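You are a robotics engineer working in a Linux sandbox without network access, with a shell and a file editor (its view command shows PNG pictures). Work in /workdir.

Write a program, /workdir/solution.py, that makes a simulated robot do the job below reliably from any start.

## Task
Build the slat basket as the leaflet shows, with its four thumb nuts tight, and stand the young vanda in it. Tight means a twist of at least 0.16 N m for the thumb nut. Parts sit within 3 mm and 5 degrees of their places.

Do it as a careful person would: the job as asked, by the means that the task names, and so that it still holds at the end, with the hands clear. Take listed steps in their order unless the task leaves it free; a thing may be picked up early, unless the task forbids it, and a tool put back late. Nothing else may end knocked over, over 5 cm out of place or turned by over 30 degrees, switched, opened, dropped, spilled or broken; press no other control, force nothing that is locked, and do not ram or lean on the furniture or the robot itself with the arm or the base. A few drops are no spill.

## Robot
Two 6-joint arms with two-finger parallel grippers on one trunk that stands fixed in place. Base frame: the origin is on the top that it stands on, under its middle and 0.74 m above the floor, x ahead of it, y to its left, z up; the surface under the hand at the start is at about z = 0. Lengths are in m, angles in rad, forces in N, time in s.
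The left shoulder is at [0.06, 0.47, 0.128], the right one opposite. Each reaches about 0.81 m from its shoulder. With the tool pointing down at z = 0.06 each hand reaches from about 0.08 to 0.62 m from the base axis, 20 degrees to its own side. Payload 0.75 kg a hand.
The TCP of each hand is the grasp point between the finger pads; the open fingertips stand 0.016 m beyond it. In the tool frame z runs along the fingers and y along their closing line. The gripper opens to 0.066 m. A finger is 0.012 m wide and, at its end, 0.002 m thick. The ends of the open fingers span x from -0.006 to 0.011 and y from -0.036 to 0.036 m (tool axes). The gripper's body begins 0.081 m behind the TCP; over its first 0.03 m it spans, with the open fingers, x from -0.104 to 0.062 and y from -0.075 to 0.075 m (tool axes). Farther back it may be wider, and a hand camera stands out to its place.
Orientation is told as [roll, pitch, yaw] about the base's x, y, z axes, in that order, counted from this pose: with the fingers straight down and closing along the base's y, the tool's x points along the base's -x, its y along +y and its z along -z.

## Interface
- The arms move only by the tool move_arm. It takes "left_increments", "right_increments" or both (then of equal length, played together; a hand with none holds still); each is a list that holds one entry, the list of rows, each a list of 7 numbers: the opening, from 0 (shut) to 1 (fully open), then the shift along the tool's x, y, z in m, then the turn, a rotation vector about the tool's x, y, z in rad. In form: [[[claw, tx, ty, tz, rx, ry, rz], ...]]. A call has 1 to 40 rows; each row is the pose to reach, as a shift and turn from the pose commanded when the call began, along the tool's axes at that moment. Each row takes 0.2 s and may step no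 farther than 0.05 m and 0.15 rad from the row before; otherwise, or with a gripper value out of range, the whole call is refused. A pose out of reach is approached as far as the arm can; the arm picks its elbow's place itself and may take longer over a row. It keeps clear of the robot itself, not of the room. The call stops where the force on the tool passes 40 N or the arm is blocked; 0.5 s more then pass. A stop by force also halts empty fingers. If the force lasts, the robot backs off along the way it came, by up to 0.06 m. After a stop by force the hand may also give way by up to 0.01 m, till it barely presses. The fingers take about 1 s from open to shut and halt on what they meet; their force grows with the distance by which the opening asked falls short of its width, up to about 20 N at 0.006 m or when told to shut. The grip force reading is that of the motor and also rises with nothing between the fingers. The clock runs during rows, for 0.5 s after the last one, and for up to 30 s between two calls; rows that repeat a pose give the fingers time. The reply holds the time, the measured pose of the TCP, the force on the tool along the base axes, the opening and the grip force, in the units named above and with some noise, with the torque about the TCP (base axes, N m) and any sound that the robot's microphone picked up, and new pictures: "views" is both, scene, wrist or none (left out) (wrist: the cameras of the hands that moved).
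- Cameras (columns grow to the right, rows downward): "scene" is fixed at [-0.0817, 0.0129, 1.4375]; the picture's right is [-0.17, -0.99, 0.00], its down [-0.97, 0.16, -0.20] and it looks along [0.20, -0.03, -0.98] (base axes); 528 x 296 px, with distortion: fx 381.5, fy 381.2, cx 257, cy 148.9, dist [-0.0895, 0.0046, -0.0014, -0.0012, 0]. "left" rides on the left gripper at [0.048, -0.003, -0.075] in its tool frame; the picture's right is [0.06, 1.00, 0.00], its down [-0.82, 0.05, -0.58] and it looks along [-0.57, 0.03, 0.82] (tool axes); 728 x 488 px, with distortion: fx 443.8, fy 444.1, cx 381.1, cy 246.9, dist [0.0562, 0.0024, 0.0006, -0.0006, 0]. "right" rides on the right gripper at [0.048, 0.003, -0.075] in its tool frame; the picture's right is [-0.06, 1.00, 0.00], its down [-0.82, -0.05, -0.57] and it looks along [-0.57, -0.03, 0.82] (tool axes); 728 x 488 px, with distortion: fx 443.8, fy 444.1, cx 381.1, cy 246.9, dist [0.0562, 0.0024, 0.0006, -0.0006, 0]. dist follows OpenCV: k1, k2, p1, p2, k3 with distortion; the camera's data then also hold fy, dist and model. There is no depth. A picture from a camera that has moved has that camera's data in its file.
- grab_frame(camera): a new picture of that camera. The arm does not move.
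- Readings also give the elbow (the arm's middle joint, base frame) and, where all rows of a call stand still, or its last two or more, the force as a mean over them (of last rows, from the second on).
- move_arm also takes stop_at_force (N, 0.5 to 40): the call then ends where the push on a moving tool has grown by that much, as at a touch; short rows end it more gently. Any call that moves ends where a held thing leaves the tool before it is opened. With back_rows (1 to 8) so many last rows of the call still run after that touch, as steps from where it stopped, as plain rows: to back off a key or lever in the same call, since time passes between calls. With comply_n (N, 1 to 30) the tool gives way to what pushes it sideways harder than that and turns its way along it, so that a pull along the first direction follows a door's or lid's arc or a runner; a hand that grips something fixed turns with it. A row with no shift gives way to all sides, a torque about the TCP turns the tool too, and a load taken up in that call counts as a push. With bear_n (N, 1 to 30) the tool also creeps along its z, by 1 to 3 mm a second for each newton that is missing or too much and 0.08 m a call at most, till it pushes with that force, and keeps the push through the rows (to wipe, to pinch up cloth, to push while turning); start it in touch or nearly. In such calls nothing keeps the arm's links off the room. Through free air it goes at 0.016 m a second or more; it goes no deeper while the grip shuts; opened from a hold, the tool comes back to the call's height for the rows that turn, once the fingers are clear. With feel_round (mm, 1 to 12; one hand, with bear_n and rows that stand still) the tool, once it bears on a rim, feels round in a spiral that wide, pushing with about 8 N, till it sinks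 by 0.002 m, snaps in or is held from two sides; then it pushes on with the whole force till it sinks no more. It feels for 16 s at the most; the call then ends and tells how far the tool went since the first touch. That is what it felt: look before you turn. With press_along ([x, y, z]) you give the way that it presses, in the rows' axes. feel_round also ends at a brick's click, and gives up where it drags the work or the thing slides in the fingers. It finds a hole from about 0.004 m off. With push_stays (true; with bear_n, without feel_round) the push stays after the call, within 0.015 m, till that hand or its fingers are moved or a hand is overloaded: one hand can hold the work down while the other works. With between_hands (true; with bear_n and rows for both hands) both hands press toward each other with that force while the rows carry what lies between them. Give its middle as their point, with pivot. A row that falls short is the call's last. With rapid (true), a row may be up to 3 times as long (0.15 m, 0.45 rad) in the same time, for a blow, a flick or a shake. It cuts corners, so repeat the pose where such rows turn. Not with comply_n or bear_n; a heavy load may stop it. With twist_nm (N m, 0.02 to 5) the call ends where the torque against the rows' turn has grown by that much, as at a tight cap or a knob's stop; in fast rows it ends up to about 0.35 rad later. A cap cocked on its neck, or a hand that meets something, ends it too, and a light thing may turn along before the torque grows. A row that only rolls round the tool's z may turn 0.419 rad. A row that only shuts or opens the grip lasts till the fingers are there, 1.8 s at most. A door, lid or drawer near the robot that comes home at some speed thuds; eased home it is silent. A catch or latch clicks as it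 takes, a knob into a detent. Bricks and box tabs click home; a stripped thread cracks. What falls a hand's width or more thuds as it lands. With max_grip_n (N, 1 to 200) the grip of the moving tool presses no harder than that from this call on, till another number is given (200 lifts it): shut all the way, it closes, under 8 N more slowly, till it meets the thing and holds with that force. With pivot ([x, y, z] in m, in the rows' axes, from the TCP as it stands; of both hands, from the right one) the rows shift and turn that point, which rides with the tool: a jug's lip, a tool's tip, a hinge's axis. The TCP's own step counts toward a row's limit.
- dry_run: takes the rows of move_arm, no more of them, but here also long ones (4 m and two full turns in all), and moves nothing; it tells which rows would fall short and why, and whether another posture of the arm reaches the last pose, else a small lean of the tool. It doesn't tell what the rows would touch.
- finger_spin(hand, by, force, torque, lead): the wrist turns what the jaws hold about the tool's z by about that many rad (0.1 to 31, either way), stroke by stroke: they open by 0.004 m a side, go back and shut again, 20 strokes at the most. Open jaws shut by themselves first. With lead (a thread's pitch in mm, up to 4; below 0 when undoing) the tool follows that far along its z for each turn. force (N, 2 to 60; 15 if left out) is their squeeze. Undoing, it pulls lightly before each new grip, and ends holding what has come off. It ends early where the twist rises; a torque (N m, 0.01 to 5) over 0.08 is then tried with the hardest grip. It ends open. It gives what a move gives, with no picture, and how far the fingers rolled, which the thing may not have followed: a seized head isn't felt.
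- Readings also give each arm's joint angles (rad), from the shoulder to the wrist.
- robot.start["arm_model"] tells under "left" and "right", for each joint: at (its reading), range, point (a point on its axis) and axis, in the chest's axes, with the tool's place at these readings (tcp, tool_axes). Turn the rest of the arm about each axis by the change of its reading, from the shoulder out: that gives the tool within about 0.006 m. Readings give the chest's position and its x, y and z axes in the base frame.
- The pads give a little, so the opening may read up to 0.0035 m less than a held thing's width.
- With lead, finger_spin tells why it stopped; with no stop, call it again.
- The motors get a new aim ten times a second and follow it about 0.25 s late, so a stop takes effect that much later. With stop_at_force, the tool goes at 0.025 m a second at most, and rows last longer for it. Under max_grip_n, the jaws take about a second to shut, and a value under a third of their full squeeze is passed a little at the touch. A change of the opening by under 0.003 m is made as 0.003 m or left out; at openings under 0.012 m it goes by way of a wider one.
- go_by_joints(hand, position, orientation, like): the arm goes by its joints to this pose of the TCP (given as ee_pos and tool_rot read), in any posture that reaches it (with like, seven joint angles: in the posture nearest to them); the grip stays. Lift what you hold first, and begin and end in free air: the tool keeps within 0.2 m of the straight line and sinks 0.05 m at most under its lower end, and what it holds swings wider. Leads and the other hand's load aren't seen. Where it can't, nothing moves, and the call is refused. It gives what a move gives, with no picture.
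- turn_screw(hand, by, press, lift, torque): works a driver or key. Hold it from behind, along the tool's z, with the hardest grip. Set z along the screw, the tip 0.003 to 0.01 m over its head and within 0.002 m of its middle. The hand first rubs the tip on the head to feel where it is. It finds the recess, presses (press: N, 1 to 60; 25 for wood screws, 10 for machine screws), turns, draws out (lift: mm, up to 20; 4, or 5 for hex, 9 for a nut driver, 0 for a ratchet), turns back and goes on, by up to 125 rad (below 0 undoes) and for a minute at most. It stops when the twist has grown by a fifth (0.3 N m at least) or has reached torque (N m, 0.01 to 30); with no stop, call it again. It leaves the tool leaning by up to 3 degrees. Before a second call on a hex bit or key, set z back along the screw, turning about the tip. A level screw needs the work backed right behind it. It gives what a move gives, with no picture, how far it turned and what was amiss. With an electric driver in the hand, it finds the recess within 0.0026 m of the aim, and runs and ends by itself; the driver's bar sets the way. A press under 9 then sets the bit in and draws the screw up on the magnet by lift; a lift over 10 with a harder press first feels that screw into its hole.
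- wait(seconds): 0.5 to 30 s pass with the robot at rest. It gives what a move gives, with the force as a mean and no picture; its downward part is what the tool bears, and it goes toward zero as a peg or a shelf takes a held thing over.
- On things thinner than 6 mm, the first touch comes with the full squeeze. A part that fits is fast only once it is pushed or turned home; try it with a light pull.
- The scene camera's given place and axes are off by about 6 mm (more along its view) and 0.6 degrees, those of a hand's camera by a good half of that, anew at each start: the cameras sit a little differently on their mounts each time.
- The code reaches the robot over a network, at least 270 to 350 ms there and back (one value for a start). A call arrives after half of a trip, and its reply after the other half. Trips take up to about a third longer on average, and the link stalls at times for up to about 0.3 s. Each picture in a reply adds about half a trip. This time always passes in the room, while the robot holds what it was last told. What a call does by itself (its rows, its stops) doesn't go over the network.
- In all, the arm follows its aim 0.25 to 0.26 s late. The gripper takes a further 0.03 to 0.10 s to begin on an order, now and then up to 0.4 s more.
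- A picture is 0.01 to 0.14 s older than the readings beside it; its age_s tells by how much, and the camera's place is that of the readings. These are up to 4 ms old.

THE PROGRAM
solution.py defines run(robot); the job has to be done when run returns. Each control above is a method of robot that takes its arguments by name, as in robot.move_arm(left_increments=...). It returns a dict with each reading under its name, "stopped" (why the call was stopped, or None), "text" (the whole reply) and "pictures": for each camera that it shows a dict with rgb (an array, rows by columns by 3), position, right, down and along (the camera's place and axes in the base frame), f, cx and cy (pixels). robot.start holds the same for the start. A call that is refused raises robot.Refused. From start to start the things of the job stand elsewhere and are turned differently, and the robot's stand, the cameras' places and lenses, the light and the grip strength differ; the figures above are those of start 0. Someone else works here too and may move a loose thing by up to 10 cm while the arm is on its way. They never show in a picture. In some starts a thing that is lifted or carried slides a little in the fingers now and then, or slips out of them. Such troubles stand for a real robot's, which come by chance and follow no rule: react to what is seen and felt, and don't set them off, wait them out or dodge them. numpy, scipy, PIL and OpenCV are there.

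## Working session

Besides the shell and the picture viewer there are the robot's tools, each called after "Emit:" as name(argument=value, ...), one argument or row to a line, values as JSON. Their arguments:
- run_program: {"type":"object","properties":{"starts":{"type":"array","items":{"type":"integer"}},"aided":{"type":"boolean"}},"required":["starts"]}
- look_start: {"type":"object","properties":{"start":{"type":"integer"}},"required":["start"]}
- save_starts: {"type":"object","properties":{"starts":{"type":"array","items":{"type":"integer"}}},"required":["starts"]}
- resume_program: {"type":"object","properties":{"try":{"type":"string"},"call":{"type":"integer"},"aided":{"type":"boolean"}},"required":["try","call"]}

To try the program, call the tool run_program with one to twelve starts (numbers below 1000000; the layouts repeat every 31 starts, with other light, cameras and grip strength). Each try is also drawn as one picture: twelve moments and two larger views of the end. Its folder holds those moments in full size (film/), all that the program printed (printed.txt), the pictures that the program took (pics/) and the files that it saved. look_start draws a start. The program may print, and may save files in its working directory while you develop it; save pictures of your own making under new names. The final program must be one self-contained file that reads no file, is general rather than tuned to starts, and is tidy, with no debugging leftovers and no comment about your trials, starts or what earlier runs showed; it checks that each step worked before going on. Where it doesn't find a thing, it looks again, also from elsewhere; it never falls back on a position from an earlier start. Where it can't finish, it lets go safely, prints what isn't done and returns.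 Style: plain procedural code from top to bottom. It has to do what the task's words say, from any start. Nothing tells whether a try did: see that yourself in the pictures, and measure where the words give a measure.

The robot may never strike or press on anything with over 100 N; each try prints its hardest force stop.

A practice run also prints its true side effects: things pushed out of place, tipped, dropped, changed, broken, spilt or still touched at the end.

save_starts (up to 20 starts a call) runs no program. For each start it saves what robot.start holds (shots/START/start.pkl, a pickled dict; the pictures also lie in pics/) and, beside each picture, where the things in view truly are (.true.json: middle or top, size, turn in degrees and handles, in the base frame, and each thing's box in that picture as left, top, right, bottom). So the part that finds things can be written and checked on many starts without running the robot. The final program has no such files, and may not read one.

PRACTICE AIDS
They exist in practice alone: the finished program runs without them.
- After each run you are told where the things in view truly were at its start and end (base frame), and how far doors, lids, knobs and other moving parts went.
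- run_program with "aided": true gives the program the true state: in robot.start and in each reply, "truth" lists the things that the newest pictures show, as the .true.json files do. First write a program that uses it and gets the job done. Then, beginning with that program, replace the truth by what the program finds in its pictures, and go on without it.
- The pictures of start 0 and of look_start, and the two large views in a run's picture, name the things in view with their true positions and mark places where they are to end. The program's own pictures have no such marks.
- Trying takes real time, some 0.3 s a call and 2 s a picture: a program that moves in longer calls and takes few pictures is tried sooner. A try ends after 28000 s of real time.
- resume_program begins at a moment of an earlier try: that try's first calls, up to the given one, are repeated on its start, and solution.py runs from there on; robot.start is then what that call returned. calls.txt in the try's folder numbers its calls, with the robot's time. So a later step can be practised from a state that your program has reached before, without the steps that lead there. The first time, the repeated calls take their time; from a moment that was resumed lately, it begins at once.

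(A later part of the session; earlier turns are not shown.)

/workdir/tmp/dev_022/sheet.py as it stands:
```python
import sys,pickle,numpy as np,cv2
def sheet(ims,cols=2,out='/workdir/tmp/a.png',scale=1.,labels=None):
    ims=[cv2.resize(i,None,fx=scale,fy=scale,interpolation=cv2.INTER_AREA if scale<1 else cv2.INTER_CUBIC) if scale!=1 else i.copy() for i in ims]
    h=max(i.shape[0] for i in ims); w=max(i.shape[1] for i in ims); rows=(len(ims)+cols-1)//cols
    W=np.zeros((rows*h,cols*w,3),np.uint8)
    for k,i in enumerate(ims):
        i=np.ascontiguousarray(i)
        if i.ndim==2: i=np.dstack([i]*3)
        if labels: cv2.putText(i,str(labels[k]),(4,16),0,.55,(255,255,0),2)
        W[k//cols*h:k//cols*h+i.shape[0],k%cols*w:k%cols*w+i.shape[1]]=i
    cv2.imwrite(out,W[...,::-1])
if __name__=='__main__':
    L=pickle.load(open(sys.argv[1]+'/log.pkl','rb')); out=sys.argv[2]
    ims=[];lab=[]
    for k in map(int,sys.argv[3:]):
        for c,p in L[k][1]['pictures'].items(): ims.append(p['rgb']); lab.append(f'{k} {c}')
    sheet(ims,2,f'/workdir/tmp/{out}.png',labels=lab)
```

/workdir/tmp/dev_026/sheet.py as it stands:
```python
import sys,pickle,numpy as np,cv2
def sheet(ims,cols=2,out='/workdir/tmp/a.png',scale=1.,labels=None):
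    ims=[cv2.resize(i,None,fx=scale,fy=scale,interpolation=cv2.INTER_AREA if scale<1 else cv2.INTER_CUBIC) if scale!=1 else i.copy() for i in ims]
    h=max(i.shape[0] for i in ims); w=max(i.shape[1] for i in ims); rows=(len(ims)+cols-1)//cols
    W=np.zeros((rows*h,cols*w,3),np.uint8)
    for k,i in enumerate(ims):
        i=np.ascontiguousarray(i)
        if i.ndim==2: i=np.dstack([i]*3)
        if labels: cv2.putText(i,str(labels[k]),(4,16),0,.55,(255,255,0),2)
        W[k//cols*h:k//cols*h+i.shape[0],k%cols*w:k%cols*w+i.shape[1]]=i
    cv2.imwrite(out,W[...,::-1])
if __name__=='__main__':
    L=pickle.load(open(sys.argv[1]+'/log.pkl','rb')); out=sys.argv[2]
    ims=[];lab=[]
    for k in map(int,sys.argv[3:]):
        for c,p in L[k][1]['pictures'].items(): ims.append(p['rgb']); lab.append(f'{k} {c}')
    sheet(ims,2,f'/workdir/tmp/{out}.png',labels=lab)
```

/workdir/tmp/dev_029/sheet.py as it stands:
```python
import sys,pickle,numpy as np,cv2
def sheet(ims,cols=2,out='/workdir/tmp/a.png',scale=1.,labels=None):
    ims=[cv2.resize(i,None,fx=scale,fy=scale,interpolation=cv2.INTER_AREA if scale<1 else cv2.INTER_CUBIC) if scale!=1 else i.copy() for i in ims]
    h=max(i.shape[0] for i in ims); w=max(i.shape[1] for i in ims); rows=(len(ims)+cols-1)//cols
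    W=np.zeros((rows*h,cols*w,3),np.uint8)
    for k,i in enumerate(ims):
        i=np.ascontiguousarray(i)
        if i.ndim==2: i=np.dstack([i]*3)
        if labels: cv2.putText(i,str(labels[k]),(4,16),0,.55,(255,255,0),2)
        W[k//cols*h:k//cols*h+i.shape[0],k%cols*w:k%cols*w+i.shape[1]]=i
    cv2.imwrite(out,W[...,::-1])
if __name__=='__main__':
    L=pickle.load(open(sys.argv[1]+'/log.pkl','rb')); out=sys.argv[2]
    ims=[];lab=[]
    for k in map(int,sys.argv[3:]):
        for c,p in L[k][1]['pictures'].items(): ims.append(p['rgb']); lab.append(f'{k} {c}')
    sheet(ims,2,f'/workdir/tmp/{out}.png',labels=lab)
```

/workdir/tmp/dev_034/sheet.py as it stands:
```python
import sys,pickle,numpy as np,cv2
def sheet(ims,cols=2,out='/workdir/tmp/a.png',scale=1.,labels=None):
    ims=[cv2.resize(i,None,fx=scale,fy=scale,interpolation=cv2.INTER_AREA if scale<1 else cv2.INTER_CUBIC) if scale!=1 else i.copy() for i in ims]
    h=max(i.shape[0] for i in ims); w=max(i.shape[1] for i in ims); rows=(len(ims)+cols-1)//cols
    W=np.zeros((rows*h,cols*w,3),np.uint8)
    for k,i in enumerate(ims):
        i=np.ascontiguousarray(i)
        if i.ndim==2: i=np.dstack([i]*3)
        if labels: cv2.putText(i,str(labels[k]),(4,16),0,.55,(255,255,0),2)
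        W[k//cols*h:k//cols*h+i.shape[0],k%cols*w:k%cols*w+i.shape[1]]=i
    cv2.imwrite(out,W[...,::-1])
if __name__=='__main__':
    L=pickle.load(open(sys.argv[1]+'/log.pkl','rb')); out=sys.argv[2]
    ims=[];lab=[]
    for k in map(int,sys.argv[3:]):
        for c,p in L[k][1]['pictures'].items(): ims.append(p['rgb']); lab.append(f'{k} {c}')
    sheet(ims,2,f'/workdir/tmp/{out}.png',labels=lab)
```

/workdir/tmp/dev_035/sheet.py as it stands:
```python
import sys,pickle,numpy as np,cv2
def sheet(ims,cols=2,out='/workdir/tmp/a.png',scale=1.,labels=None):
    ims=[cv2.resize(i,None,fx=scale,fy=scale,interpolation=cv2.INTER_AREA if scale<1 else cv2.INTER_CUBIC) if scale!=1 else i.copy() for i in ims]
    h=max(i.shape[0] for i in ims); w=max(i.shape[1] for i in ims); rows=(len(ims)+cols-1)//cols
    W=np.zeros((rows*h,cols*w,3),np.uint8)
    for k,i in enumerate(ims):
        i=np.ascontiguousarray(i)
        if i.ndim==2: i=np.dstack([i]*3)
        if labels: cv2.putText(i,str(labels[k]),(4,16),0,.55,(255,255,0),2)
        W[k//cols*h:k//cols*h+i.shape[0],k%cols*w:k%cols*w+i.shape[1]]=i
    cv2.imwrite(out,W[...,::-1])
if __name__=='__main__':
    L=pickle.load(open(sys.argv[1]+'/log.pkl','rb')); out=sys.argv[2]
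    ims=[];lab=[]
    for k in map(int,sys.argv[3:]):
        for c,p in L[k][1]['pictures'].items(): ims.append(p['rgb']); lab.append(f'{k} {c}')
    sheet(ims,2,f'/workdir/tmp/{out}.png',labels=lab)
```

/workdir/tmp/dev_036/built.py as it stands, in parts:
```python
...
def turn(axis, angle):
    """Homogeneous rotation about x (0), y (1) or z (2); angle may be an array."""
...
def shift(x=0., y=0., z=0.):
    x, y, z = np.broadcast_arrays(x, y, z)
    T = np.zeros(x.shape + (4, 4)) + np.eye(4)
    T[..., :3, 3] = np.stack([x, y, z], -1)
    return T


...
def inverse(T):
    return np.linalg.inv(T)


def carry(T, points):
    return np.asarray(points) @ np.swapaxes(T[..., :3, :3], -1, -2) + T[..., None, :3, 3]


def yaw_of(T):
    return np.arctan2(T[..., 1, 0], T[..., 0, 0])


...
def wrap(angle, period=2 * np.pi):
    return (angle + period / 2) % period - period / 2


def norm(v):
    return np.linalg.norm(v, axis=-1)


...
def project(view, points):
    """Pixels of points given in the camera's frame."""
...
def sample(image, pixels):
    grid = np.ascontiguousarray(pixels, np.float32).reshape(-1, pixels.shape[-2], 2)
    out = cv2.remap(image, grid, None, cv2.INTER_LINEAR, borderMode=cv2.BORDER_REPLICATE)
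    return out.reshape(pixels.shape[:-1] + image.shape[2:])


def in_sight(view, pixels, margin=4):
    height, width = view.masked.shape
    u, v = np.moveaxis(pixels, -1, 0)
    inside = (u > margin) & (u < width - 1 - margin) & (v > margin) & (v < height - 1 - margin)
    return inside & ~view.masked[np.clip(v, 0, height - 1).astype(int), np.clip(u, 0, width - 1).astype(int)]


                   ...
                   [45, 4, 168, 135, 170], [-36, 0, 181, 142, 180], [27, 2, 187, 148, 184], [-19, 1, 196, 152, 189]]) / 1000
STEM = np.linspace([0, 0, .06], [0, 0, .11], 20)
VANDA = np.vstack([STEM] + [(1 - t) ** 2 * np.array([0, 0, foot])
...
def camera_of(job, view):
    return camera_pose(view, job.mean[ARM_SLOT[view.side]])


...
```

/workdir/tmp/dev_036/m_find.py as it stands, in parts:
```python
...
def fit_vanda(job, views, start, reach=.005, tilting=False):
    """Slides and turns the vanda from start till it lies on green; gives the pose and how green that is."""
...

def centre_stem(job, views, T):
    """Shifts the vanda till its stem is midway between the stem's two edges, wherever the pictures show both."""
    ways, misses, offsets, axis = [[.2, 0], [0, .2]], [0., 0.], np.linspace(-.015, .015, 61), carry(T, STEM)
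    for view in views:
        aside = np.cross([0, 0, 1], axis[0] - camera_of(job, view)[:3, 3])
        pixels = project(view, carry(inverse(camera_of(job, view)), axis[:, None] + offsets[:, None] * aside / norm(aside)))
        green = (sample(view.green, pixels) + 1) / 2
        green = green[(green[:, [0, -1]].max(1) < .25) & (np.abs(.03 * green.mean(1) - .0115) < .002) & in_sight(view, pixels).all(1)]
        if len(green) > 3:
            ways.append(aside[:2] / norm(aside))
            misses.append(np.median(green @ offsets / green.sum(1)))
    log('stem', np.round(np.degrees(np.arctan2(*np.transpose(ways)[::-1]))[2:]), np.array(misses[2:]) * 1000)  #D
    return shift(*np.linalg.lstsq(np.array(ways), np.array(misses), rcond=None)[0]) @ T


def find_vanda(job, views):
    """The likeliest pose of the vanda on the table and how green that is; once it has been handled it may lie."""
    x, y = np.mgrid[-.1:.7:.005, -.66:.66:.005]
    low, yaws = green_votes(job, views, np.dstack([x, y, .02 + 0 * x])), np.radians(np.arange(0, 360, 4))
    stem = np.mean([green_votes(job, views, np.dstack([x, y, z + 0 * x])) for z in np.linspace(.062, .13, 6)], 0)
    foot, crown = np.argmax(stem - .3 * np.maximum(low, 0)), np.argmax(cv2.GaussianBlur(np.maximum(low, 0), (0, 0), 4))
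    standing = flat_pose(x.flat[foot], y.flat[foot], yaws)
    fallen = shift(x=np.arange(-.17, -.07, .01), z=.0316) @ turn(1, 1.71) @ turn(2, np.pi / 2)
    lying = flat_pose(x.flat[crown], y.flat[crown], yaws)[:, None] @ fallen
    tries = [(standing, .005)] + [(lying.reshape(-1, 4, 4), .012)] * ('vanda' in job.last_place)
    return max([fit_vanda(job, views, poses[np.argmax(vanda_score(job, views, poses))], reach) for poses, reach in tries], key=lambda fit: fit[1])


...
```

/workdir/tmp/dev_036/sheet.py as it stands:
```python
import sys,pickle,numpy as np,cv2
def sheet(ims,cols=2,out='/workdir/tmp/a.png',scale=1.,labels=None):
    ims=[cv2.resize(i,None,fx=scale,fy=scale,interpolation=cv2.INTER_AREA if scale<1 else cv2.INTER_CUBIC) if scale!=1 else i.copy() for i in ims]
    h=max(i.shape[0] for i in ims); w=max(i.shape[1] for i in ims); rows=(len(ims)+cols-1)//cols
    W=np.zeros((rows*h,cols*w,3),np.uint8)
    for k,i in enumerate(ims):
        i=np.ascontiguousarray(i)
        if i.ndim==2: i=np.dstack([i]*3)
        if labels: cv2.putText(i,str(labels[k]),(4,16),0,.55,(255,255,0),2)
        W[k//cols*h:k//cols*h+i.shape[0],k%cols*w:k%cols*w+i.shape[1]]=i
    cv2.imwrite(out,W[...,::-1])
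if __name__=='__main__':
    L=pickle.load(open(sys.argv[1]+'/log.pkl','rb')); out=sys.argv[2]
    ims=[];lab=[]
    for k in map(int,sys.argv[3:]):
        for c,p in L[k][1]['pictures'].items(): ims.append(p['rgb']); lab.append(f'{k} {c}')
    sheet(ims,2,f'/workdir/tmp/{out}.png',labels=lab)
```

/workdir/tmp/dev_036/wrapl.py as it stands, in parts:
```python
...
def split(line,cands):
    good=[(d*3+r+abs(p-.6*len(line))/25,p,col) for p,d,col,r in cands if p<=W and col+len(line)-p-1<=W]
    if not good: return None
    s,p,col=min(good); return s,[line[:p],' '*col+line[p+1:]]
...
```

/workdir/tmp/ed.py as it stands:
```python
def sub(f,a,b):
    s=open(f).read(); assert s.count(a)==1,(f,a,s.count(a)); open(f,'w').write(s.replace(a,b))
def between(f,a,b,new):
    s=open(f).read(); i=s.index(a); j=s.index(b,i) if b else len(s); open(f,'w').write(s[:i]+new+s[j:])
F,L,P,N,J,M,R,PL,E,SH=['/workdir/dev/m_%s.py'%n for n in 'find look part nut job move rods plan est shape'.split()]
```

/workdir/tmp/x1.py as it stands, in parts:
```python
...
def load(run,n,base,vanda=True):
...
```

View /workdir/tmp/a.png

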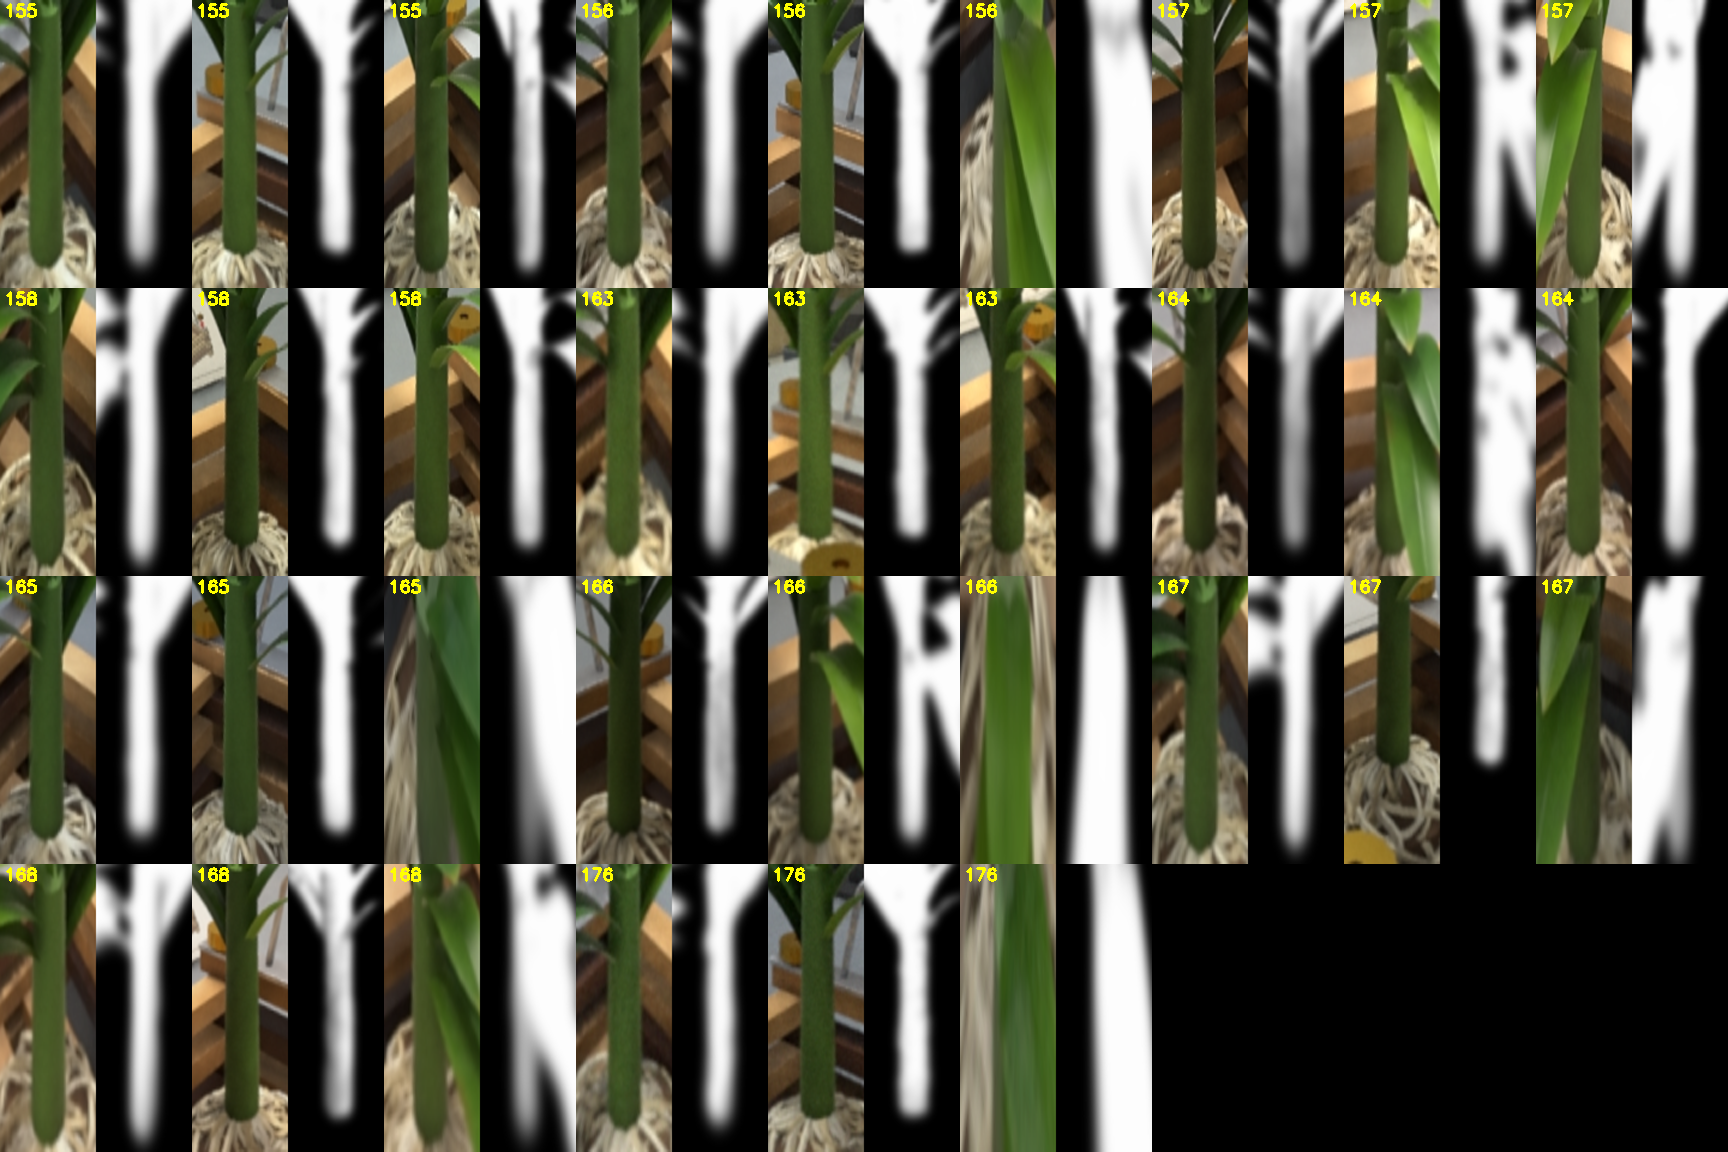

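```bash
cd /workdir; cat > tmp/e43.py <<'E'
import sys; sys.path.insert(0,'/workdir/tmp')
from ed import *
between(F,"def centre_stem(","def find_vanda(",'''def centre_stem(job, views, T):
    """Shifts the vanda till its stem is midway between the stem's two edges in the slanting pictures that show both;
    also tells whether those fix its place in every direction."""
    ways, misses, offsets = [[.1, 0], [0, .1]], [0., 0.], np.arange(-64, 65) * .00025
    axis, wide = carry(T, STEM - [0, 0, .007]), round(STEM_WIDTH / .00025)
    for view in views:
        sight = axis[10] - camera_of(job, view)[:3, 3]
        aside = np.cross([0, 0, 1], sight)
        pixels = project(view, carry(inverse(camera_of(job, view)), axis[:, None] + offsets[:, None] * aside / norm(aside)))
        reddening = np.gradient(sample(view.lab, pixels)[..., 1], axis=1) * in_sight(view, pixels)
        pairs = np.tanh(np.maximum(np.minimum(-reddening[:, :-wide], reddening[:, wide:]), 0) / 1.5).mean(0)
        log('   stem view', round(float(norm(aside) / norm(sight)), 2), round(float(pairs.max()), 2), (offsets[np.argmax(pairs)] + STEM_WIDTH / 2) * 1000)  #D
        if pairs.max() > .3 and norm(aside) > .35 * norm(sight):
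            ways.append(aside[:2] / norm(aside))
            misses.append(offsets[np.argmax(pairs)] + STEM_WIDTH / 2)
    move, _, _, strengths = np.linalg.lstsq(np.array(ways), np.array(misses), rcond=None)
    log('stem', np.round(np.degrees(np.arctan2(*np.transpose(ways)[::-1]))[2:]), np.array(misses[2:]) * 1000, strengths.min())  #D
    return shift(*move) @ T, strengths.min() > .55


''')
sub(SH,"STEM = np.linspace([0, 0, .06], [0, 0, .11], 20)","STEM, STEM_WIDTH = np.linspace([0, 0, .06], [0, 0, .11], 20), .0135")
E
python3 tmp/e43.py; cat > tmp/x3.py <<'E'
import sys; sys.path.insert(0,'/workdir/tmp')
from x1 import *
m_find.log=lambda *a: print('   ',*[np.round(x,2) if isinstance(x,(np.ndarray,float)) else x for x in a])
for s,job,V,true in pickle.load(open('/workdir/tmp/vset.pkl','rb')):
    V=[v for v in V if v.support>.6]
    T,g=fit_vanda(job,V,shift(z=.028)@turn(2,yaw_of(true)),.012); T2,sure=centre_stem(job,V,T)
    print(s,'coarse',((T-true)[:2,3]*1000).round(1),'fine',((T2-true)[:2,3]*1000).round(1),sure,'yaw',np.degrees(wrap(yaw_of(T)-yaw_of(true),np.pi)).round(1))
job,allv=pickle.load(open('/workdir/tmp/v157.pkl','rb'))
for V in allv:
    T,g=fit_vanda(job,V,shift(z=.028),.012); T2,sure=centre_stem(job,V,T); print((T[:2,3]*1000).round(1),(T2[:2,3]*1000).round(1),sure)
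E
python3 tmp/x3.py
```

```text
       stem view 0.62 0.84 1.25
       stem view 0.86 0.9 -0.25
       stem view 0.6 0.77 0.25
    stem [ 37. -39. 126.] [ 1.2 -0.2  0.2] 1.01
155 coarse [-1.2 -1.6] fine [-0.5 -0.6] True yaw 1.3
       stem view 0.63 0.83 0.75
       stem view 0.89 0.91 -1.5
       stem view 0.26 0.11 2.25
    stem [ 29. -40.] [ 0.8 -1.5] 0.8
156 coarse [ 0.5 -2.6] fine [ 0.3 -0.6] True yaw 2.3
       stem view 0.65 0.82 -0.5
       stem view 0.64 0.55 -3.0
       stem view 0.46 0.37 -2.0
    stem [-155.  109.   76.] [-0.5 -3.  -2. ] 0.96
157 coarse [-1.2  2.7] fine [0.5 0.2] True yaw 2.0
       stem view 0.51 0.76 0.75
       stem view 0.81 0.84 0.0
       stem view 0.72 0.88 0.25
    stem [ 53. 129. -59.] [0.8 0.  0.2] 0.93
158 coarse [-1.2 -0.2] fine [-0.5  0.1] True yaw 0.9
       stem view 0.59 0.82 1.25
       stem view 0.92 0.87 -0.25
       stem view 0.7 0.77 0.0
    stem [ 35. -40. 123.] [ 1.2 -0.2  0. ] 1.01
163 coarse [-1.  -0.8] fine [-0.2  0. ] True yaw 1.1
       stem view 0.67 0.65 0.0
       stem view 0.64 0.23 2.25
       stem view 0.64 0.87 -0.25
    stem [-146.   34.] [ 0.  -0.2] 0.1
164 coarse [ 0.4 -0.5] fine [ 0.2 -0.5] False yaw 0.9
       stem view 0.68 0.82 1.0
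       stem view 0.75 0.83 -0.75
       stem view 0.22 0.01 7.75
    stem [ 50. -33.] [ 1.  -0.8] 0.94
165 coarse [ 0.  -2.1] fine [-0.  -0.7] True yaw 0.2
       stem view 0.8 0.74 -0.25
       stem view 0.63 0.63 -1.0
       stem view 0.12 0.1 5.0
    stem [-142.  115.] [-0.2 -1. ] 0.89
166 coarse [-1.   0.3] fine [-0.1 -0.4] True yaw 0.8
       stem view 0.49 0.74 0.5
       stem view 0.39 0.07 -0.75
    stem [34.] [0.5] 0.1
167 coarse [ 0.5 -0.2] fine [0.9 0.1] False yaw -0.1
       stem view 0.47 0.83 -0.5
       stem view 0.82 0.84 -0.75
       stem view 0.46 0.24 0.5
    stem [ 38. 141.] [-0.5 -0.8] 0.88
168 coarse [-0.3  2.1] fine [-0.2  1.1] True yaw 1.8
       stem view 0.63 0.8 1.5
       stem view 0.87 0.83 -1.0
       stem view 0.1 0.06 -3.75
    stem [ 43. -38.] [ 1.5 -1. ] 0.93
176 coarse [ 0.5 -2.2] fine [ 0.7 -0.3] True yaw 2.5
       stem view 0.78 0.8 0.0
       stem view 0.56 0.54 -3.0
       stem view 0.01 0.0 -9.25
    stem [-149.  114.] [ 0. -3.] 0.94
[-2.3 -1. ] [-0.8 -3.5] True
       stem view 0.78 0.83 0.5
       stem view 0.54 0.73 -1.75
       stem view 0.75 0.91 -2.0
    stem [-148.  136.   85.] [ 0.5 -1.8 -2. ] 1.12
[ 3.2 -0.5] [ 3.8 -2.5] True
       stem view 0.67 0.83 -0.25
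       stem view 0.62 0.15 -2.75
       stem view 0.5 0.44 -2.0
    stem [-154.   79.] [-0.2 -2. ] 0.64
[0.3 2.8] [1.7 0.6] True
       stem view 0.65 0.82 -0.5
       stem view 0.64 0.54 -3.25
       stem view 0.46 0.37 -2.0
    stem [-155.  109.   76.] [-0.5 -3.2 -2. ] 0.96
[ 2.7 -1.1] [ 4.6 -3.8] True
```

```bash
cd /workdir; python3 - <<'E'
import glob,os,cv2,sys
sys.path.insert(0,'/workdir/dev')
from sheet import sheet
F=sorted(glob.glob('runs/036_start157/pics/*.png'),key=lambda f:int(os.path.basename(f).split('_')[0]))
F=[f for f in F if 385<int(os.path.basename(f)[:3])<690]
print(len(F))
F=F[::2][:64]
sheet([cv2.imread(f)[:330,150:610,::-1] for f in F],9,labels=[os.path.basename(f)[:5] for f in F],scale=.44)
E
```

```text
75
```

View /workdir/tmp/a.png

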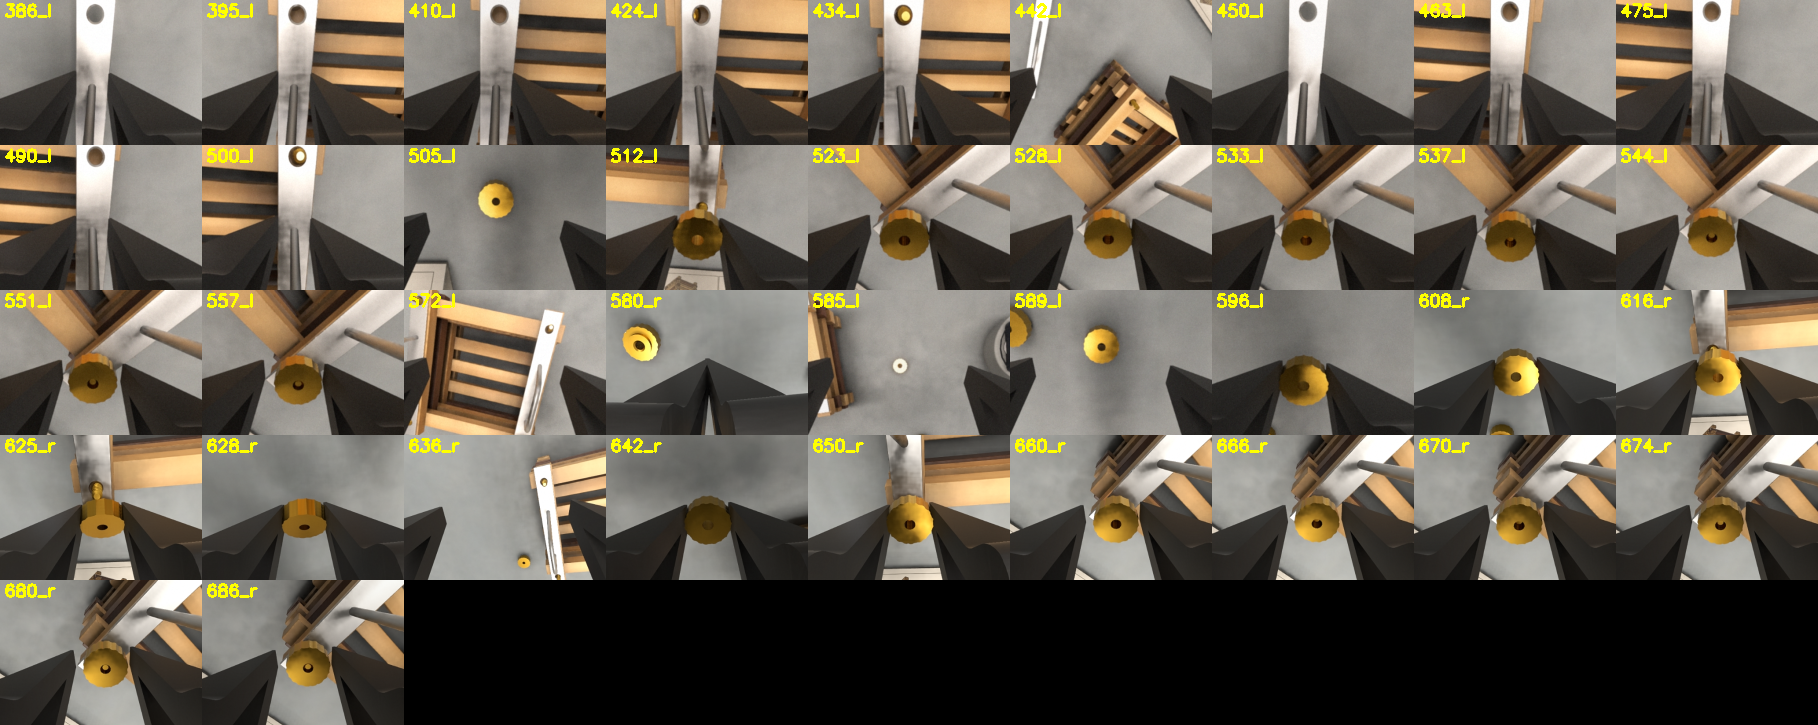

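```bash
cd /workdir; for d in runs/02[69]* runs/03[234]*; do grep -h -B3 -A8 "LOST" $d/dbg.txt 2>/dev/null | grep "LOST\|look round\|stray fit\| take \|gripped" | cut -c1-110 | sed "s|^|${d#runs/} |" | grep "LOST\|look round"; done | head -70
```

```text
026_start34 295 769s LOST pale 0.00 [478.7 -58.7  57.8]
026_start34 296 772s look round [478.7 -58.7] 1 []
026_start36 35 140s LOST dark 0.00 [ 368.8 -154.8  238.8]
026_start36 38 150s look round [ 368.8 -154.8] 2 []
029_start50 37 145s LOST pale 0.00 [474.9   2.2  56.6]
029_start51 293 761s LOST strap 0.00 [ 337.9 -172.1  118.4]
029_start51 295 766s look round [ 337.9 -172.1] 1 []
029_start51 522 1402s LOST nut 0.00 [243.7 -16.   61. ]
029_start51 525 1415s look round [243.7 -16. ] 1 []
029_start52 98 309s LOST pale 0.00 [ 287.9 -158.8   65.3]
029_start52 99 312s look round [ 287.9 -158.8] 1 []
029_start52 147 423s LOST pale 0.00 [309.3 125.5 171. ]
029_start52 151 440s look round [309.3 125.5] 3 ['pale']
029_start52 193 540s LOST pale 0.00 [236.7 -94.3  60.4]
029_start52 194 543s look round [236.7 -94.3] 1 []
029_start54 60 231s LOST dark 0.00 [360.5 171.6 155.8]
029_start54 64 249s look round [360.5 171.6] 3 ['dark']
029_start54 74 279s LOST dark 0.00 [435.5 147.2 126.9]
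029_start54 76 284s look round [435.5 147.2] 1 []
034_start59 256 630s LOST pale 0.00 [152.9  41.4 129.2]
034_start59 258 637s look round [152.9  41.4] 1 []
034_start59 304 746s LOST strap 0.80 [ 576.5 -434.    60.4]
034_start59 305 750s look round [ 576.5 -434. ] 1 []
034_start69 320 810s LOST strap 1.10 [252.  282.5  56.4]
034_start69 321 814s look round [252.  282.5] 1 []
034_start75 503 1276s LOST nut 0.00 [142.1 357.9  59.7]
034_start75 504 1280s look round [142.1 357.9] 1 []
034_start75 525 1323s LOST nut 0.00 [271.5 103.9 150.2]
034_start75 529 1340s look round [271.5 103.9] 3 []
034_start88 72 255s LOST dark 0.00 [397.6 109.1  57.1]
034_start88 73 258s look round [397.6 109.1] 1 []
034_start88 366 934s LOST strap 0.00 [351.5 135.4 118.3]
034_start88 368 940s look round [351.5 135.4] 1 []
```

```bash
cd /workdir; cat dev/lab.py; cat dev/dbg.py; grep -h CHECKPOINT runs/034_start58/dbg.txt | tail -7
```

```text
from m_job import *
import dbg,exp,m_nut,m_move,m_part,m_job,rec
from rec import Rec
def truth(job,place,r=.1):
    T=job.robot.last.get('truth') or []
    return [(np.array(t['centre'])*1000,t['yaw'],t['tilt']) for t in T if 'nut' in t['name'] and norm(np.array(t['centre'][:2])-place)<r]
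real=m_part.moving_grips
def backwards(job,thing):
    if thing.kind!='nut': return real(job,thing)
    T=pose_of(job,thing)
    tilt,depth,rest=(0,.0035,-1.42) if T[2,2]>.6 else (-np.pi/2,.0035,-np.pi+.2)
    grips=hand_pose(0.,0.,NUT_DISC,0.,tilt-np.array([.7,.62,.54]))@shift(-.0035,0,depth-FINGERTIP)
    sway=((T@turns_of('nut'))[:,None]@grips)[...,2,1]
    return grips,40*sway**2,tilted_nut(rest)
def tip(job,nut):
    m_part.moving_grips=backwards
    for _ in range(5):
        plan=plan_move(job,[nut],last_seat(nut),job)
        if not plan or toppled(job,nut) or np.isfinite(strain(job,plan.arm,plan.spot@shift(z=.005)@tilted_nut(0.)@plan.grip[None],(0,HOVER),.036))[0]: break
    m_part.moving_grips=real
    if not plan or not take(job,plan):
        log('TIP FAILED',bool(plan)); [put_aside(job,a) for a in job.arms.values()]; return None
    put_down(job,plan.arm,plan.spot); drop_thing(job,job.things[-1]); return plan.spot
def peek(job,T,tag):
    arm=nearest_arm(job,T[:3,3]); look_at(job,arm,carry(T,BALLS['nut'][:,:3]),.2); picture(tag,arm.view.rgb); log(tag,T[:2,3]*1000,truth(job,T[:2,3],.05))
def run(robot):
    rec.LIMIT[0]=1100
    robot=Rec(robot); dbg.S['robot']=robot
    job=begin(robot)
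    if not meet_base(job): log('NO BASE'); return
    survey(job); checkpoint(job,'p0')
    for trial in range(2):
        nuts=sorted([t for t in job.things if t.kind=='nut'],key=lambda t:-t.seen)
        others=lambda: [t for t in job.things if t.kind=='nut' and not among(t,nuts)]
        for nut in nuts:
            spot=tip(job,nut)
            if spot is not None: break
        else: break
        if trial==0:
            spot=tip(job,add_thing(job,'nut',spot@tilted_nut(-np.pi/2),stray=True))
            if spot is None: continue
        peek(job,spot,'TOPPLED'); job.last_place['nut']=spot[:2,3]
        for k in range(6):
            if 'nut' in missing(job): search(job,'nut')
            if not others(): continue
            t=others()[0]; log('NUT NOW',pose_of(job,t)[:3,2:].T*1000,t.stray)
            if not toppled(job,t) and k>0 and t.seen>1 and job.righted: break
            job.righted=toppled(job,t)
            move_part(job,[t],last_seat(t),job)
            for arm in job.arms.values(): put_aside(job,arm)
        if others(): peek(job,pose_of(job,others()[0]),'RIGHTED')
    for arm in job.arms.values(): put_aside(job,arm); park(job,arm)
import pickle,time,os,numpy as np
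np.set_printoptions(suppress=True,linewidth=220,precision=1)
S=dict(robot=None,f=None)
def fmt(a):
    return f'{a:.2f}' if isinstance(a,(float,np.floating)) else str(a)
def log(*a):
    r=S['robot']
    if r is None: print(*map(fmt,a)); return
    if S['f'] is None: S['f']=open('dbg.txt','w')
    print(r.n-1,f"{r.last['t']:.0f}s",*map(fmt,a),file=S['f'],flush=True)
def checkpoint(job,tag):
    r=S['robot']
    if r is None: return
    rob=job.robot; job.robot=None; views={s:a.view for s,a in job.arms.items()}
    pickle.dump(job,open(f'job_{r.n-1:04d}_{tag}.pkl','wb')); job.robot=rob
    log('CHECKPOINT',tag,'cpu',round(time.process_time()),'real',round(time.time()-r.t0),*[x for a in job.arms.values() for x in (a.sag*1000,a.play*1000)])
def picture(name,im):
    import cv2; r=S['robot']
    cv2.imwrite(f'dbg_{r.n-1 if r else 0:04d}_{name}.jpg',im[...,::-1])
def resume(robot,run,call):
    """loads the checkpoint of that call"""
    import glob; from rec import Rec
    robot=Rec(robot); robot.n=call+1; S['robot']=robot
    job=pickle.load(open(glob.glob(f'/workdir/runs/{run}/job_{call:04d}_*.pkl')[0],'rb')); job.robot=robot
    for a in job.arms.values():
        if not hasattr(a,'barred'): a.barred=[]
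    for k,v in dict(last_place={},stuck=False,vanda_tries=0,base_known=True).items():
        if not hasattr(job,k): setattr(job,k,v)
    for t in job.things:
        if not hasattr(t,'lie'): t.lie=np.eye(4); t.stray=False
    return job
305 725s CHECKPOINT p13 cpu 28 real 1533 [ -0.3 -10.5  -9.7  -2.1   3.3  -1. ] [2.9 9.7 8.7 1.6 2.  2. ] [ -1.8 -21.7  -0.3  -2.6  -1.7   0. ] [ 2.7  8.7 10.4  2.6  5.4  2.6]
322 770s CHECKPOINT p14 cpu 31 real 1624 [ -0.1 -13.  -11.5  -1.1   3.8   2.2] [2.9 9.8 9.8 1.9 3.1 2.9] [ -3.3 -14.9  -4.5  -0.7  -2.4  -2.8] [3.1 7.  9.4 3.  5.2 2. ]
391 945s CHECKPOINT p15 cpu 35 real 2510 [ -0.1 -16.  -16.8  -2.4   3.9  -2.1] [ 2.  12.5  8.3  1.6  3.9  4.1] [ -0.4 -13.8  -8.4  -1.4  -1.8   0.5] [2.2 6.  8.5 3.9 6.7 2.8]
465 1138s CHECKPOINT p16 cpu 38 real 3407 [  1.1 -13.3  -4.3  -0.3  -3.3   0.1] [ 2.2 10.6  8.2  1.5  3.6  3.9] [  0.5 -22.6   6.6   1.9  -4.2   2.3] [2.4 7.6 9.1 4.  5.3 3.7]
528 1311s CHECKPOINT p17 cpu 42 real 4105 [  0.5 -12.8 -14.8   1.    6.7  -1.8] [ 1.8 11.2  5.   1.6  2.   5. ] [ -5.6 -13.1 -14.7   1.7   5.1  -5.2] [4.6 7.4 8.8 3.3 4.6 6.8]
599 1515s CHECKPOINT p18 cpu 48 real 4896 [  2.7 -14.5  -8.7  -1.5   2.3  -0.7] [ 1.5 10.8  6.   2.1  5.1  2.5] [ -4.7 -26.7  -4.5   1.6  -3.5  -2.7] [4.6 9.9 9.  3.8 5.2 4.7]
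650 1672s CHECKPOINT p19 cpu 53 real 5176 [ -1.  -17.   -7.    1.6   1.   -3.7] [1.4 8.6 4.5 3.8 2.8 2.8] [ -2.7 -11.4 -12.7   0.9   4.1  -2.5] [3.1 9.3 6.4 4.6 3.3 2.8]
```

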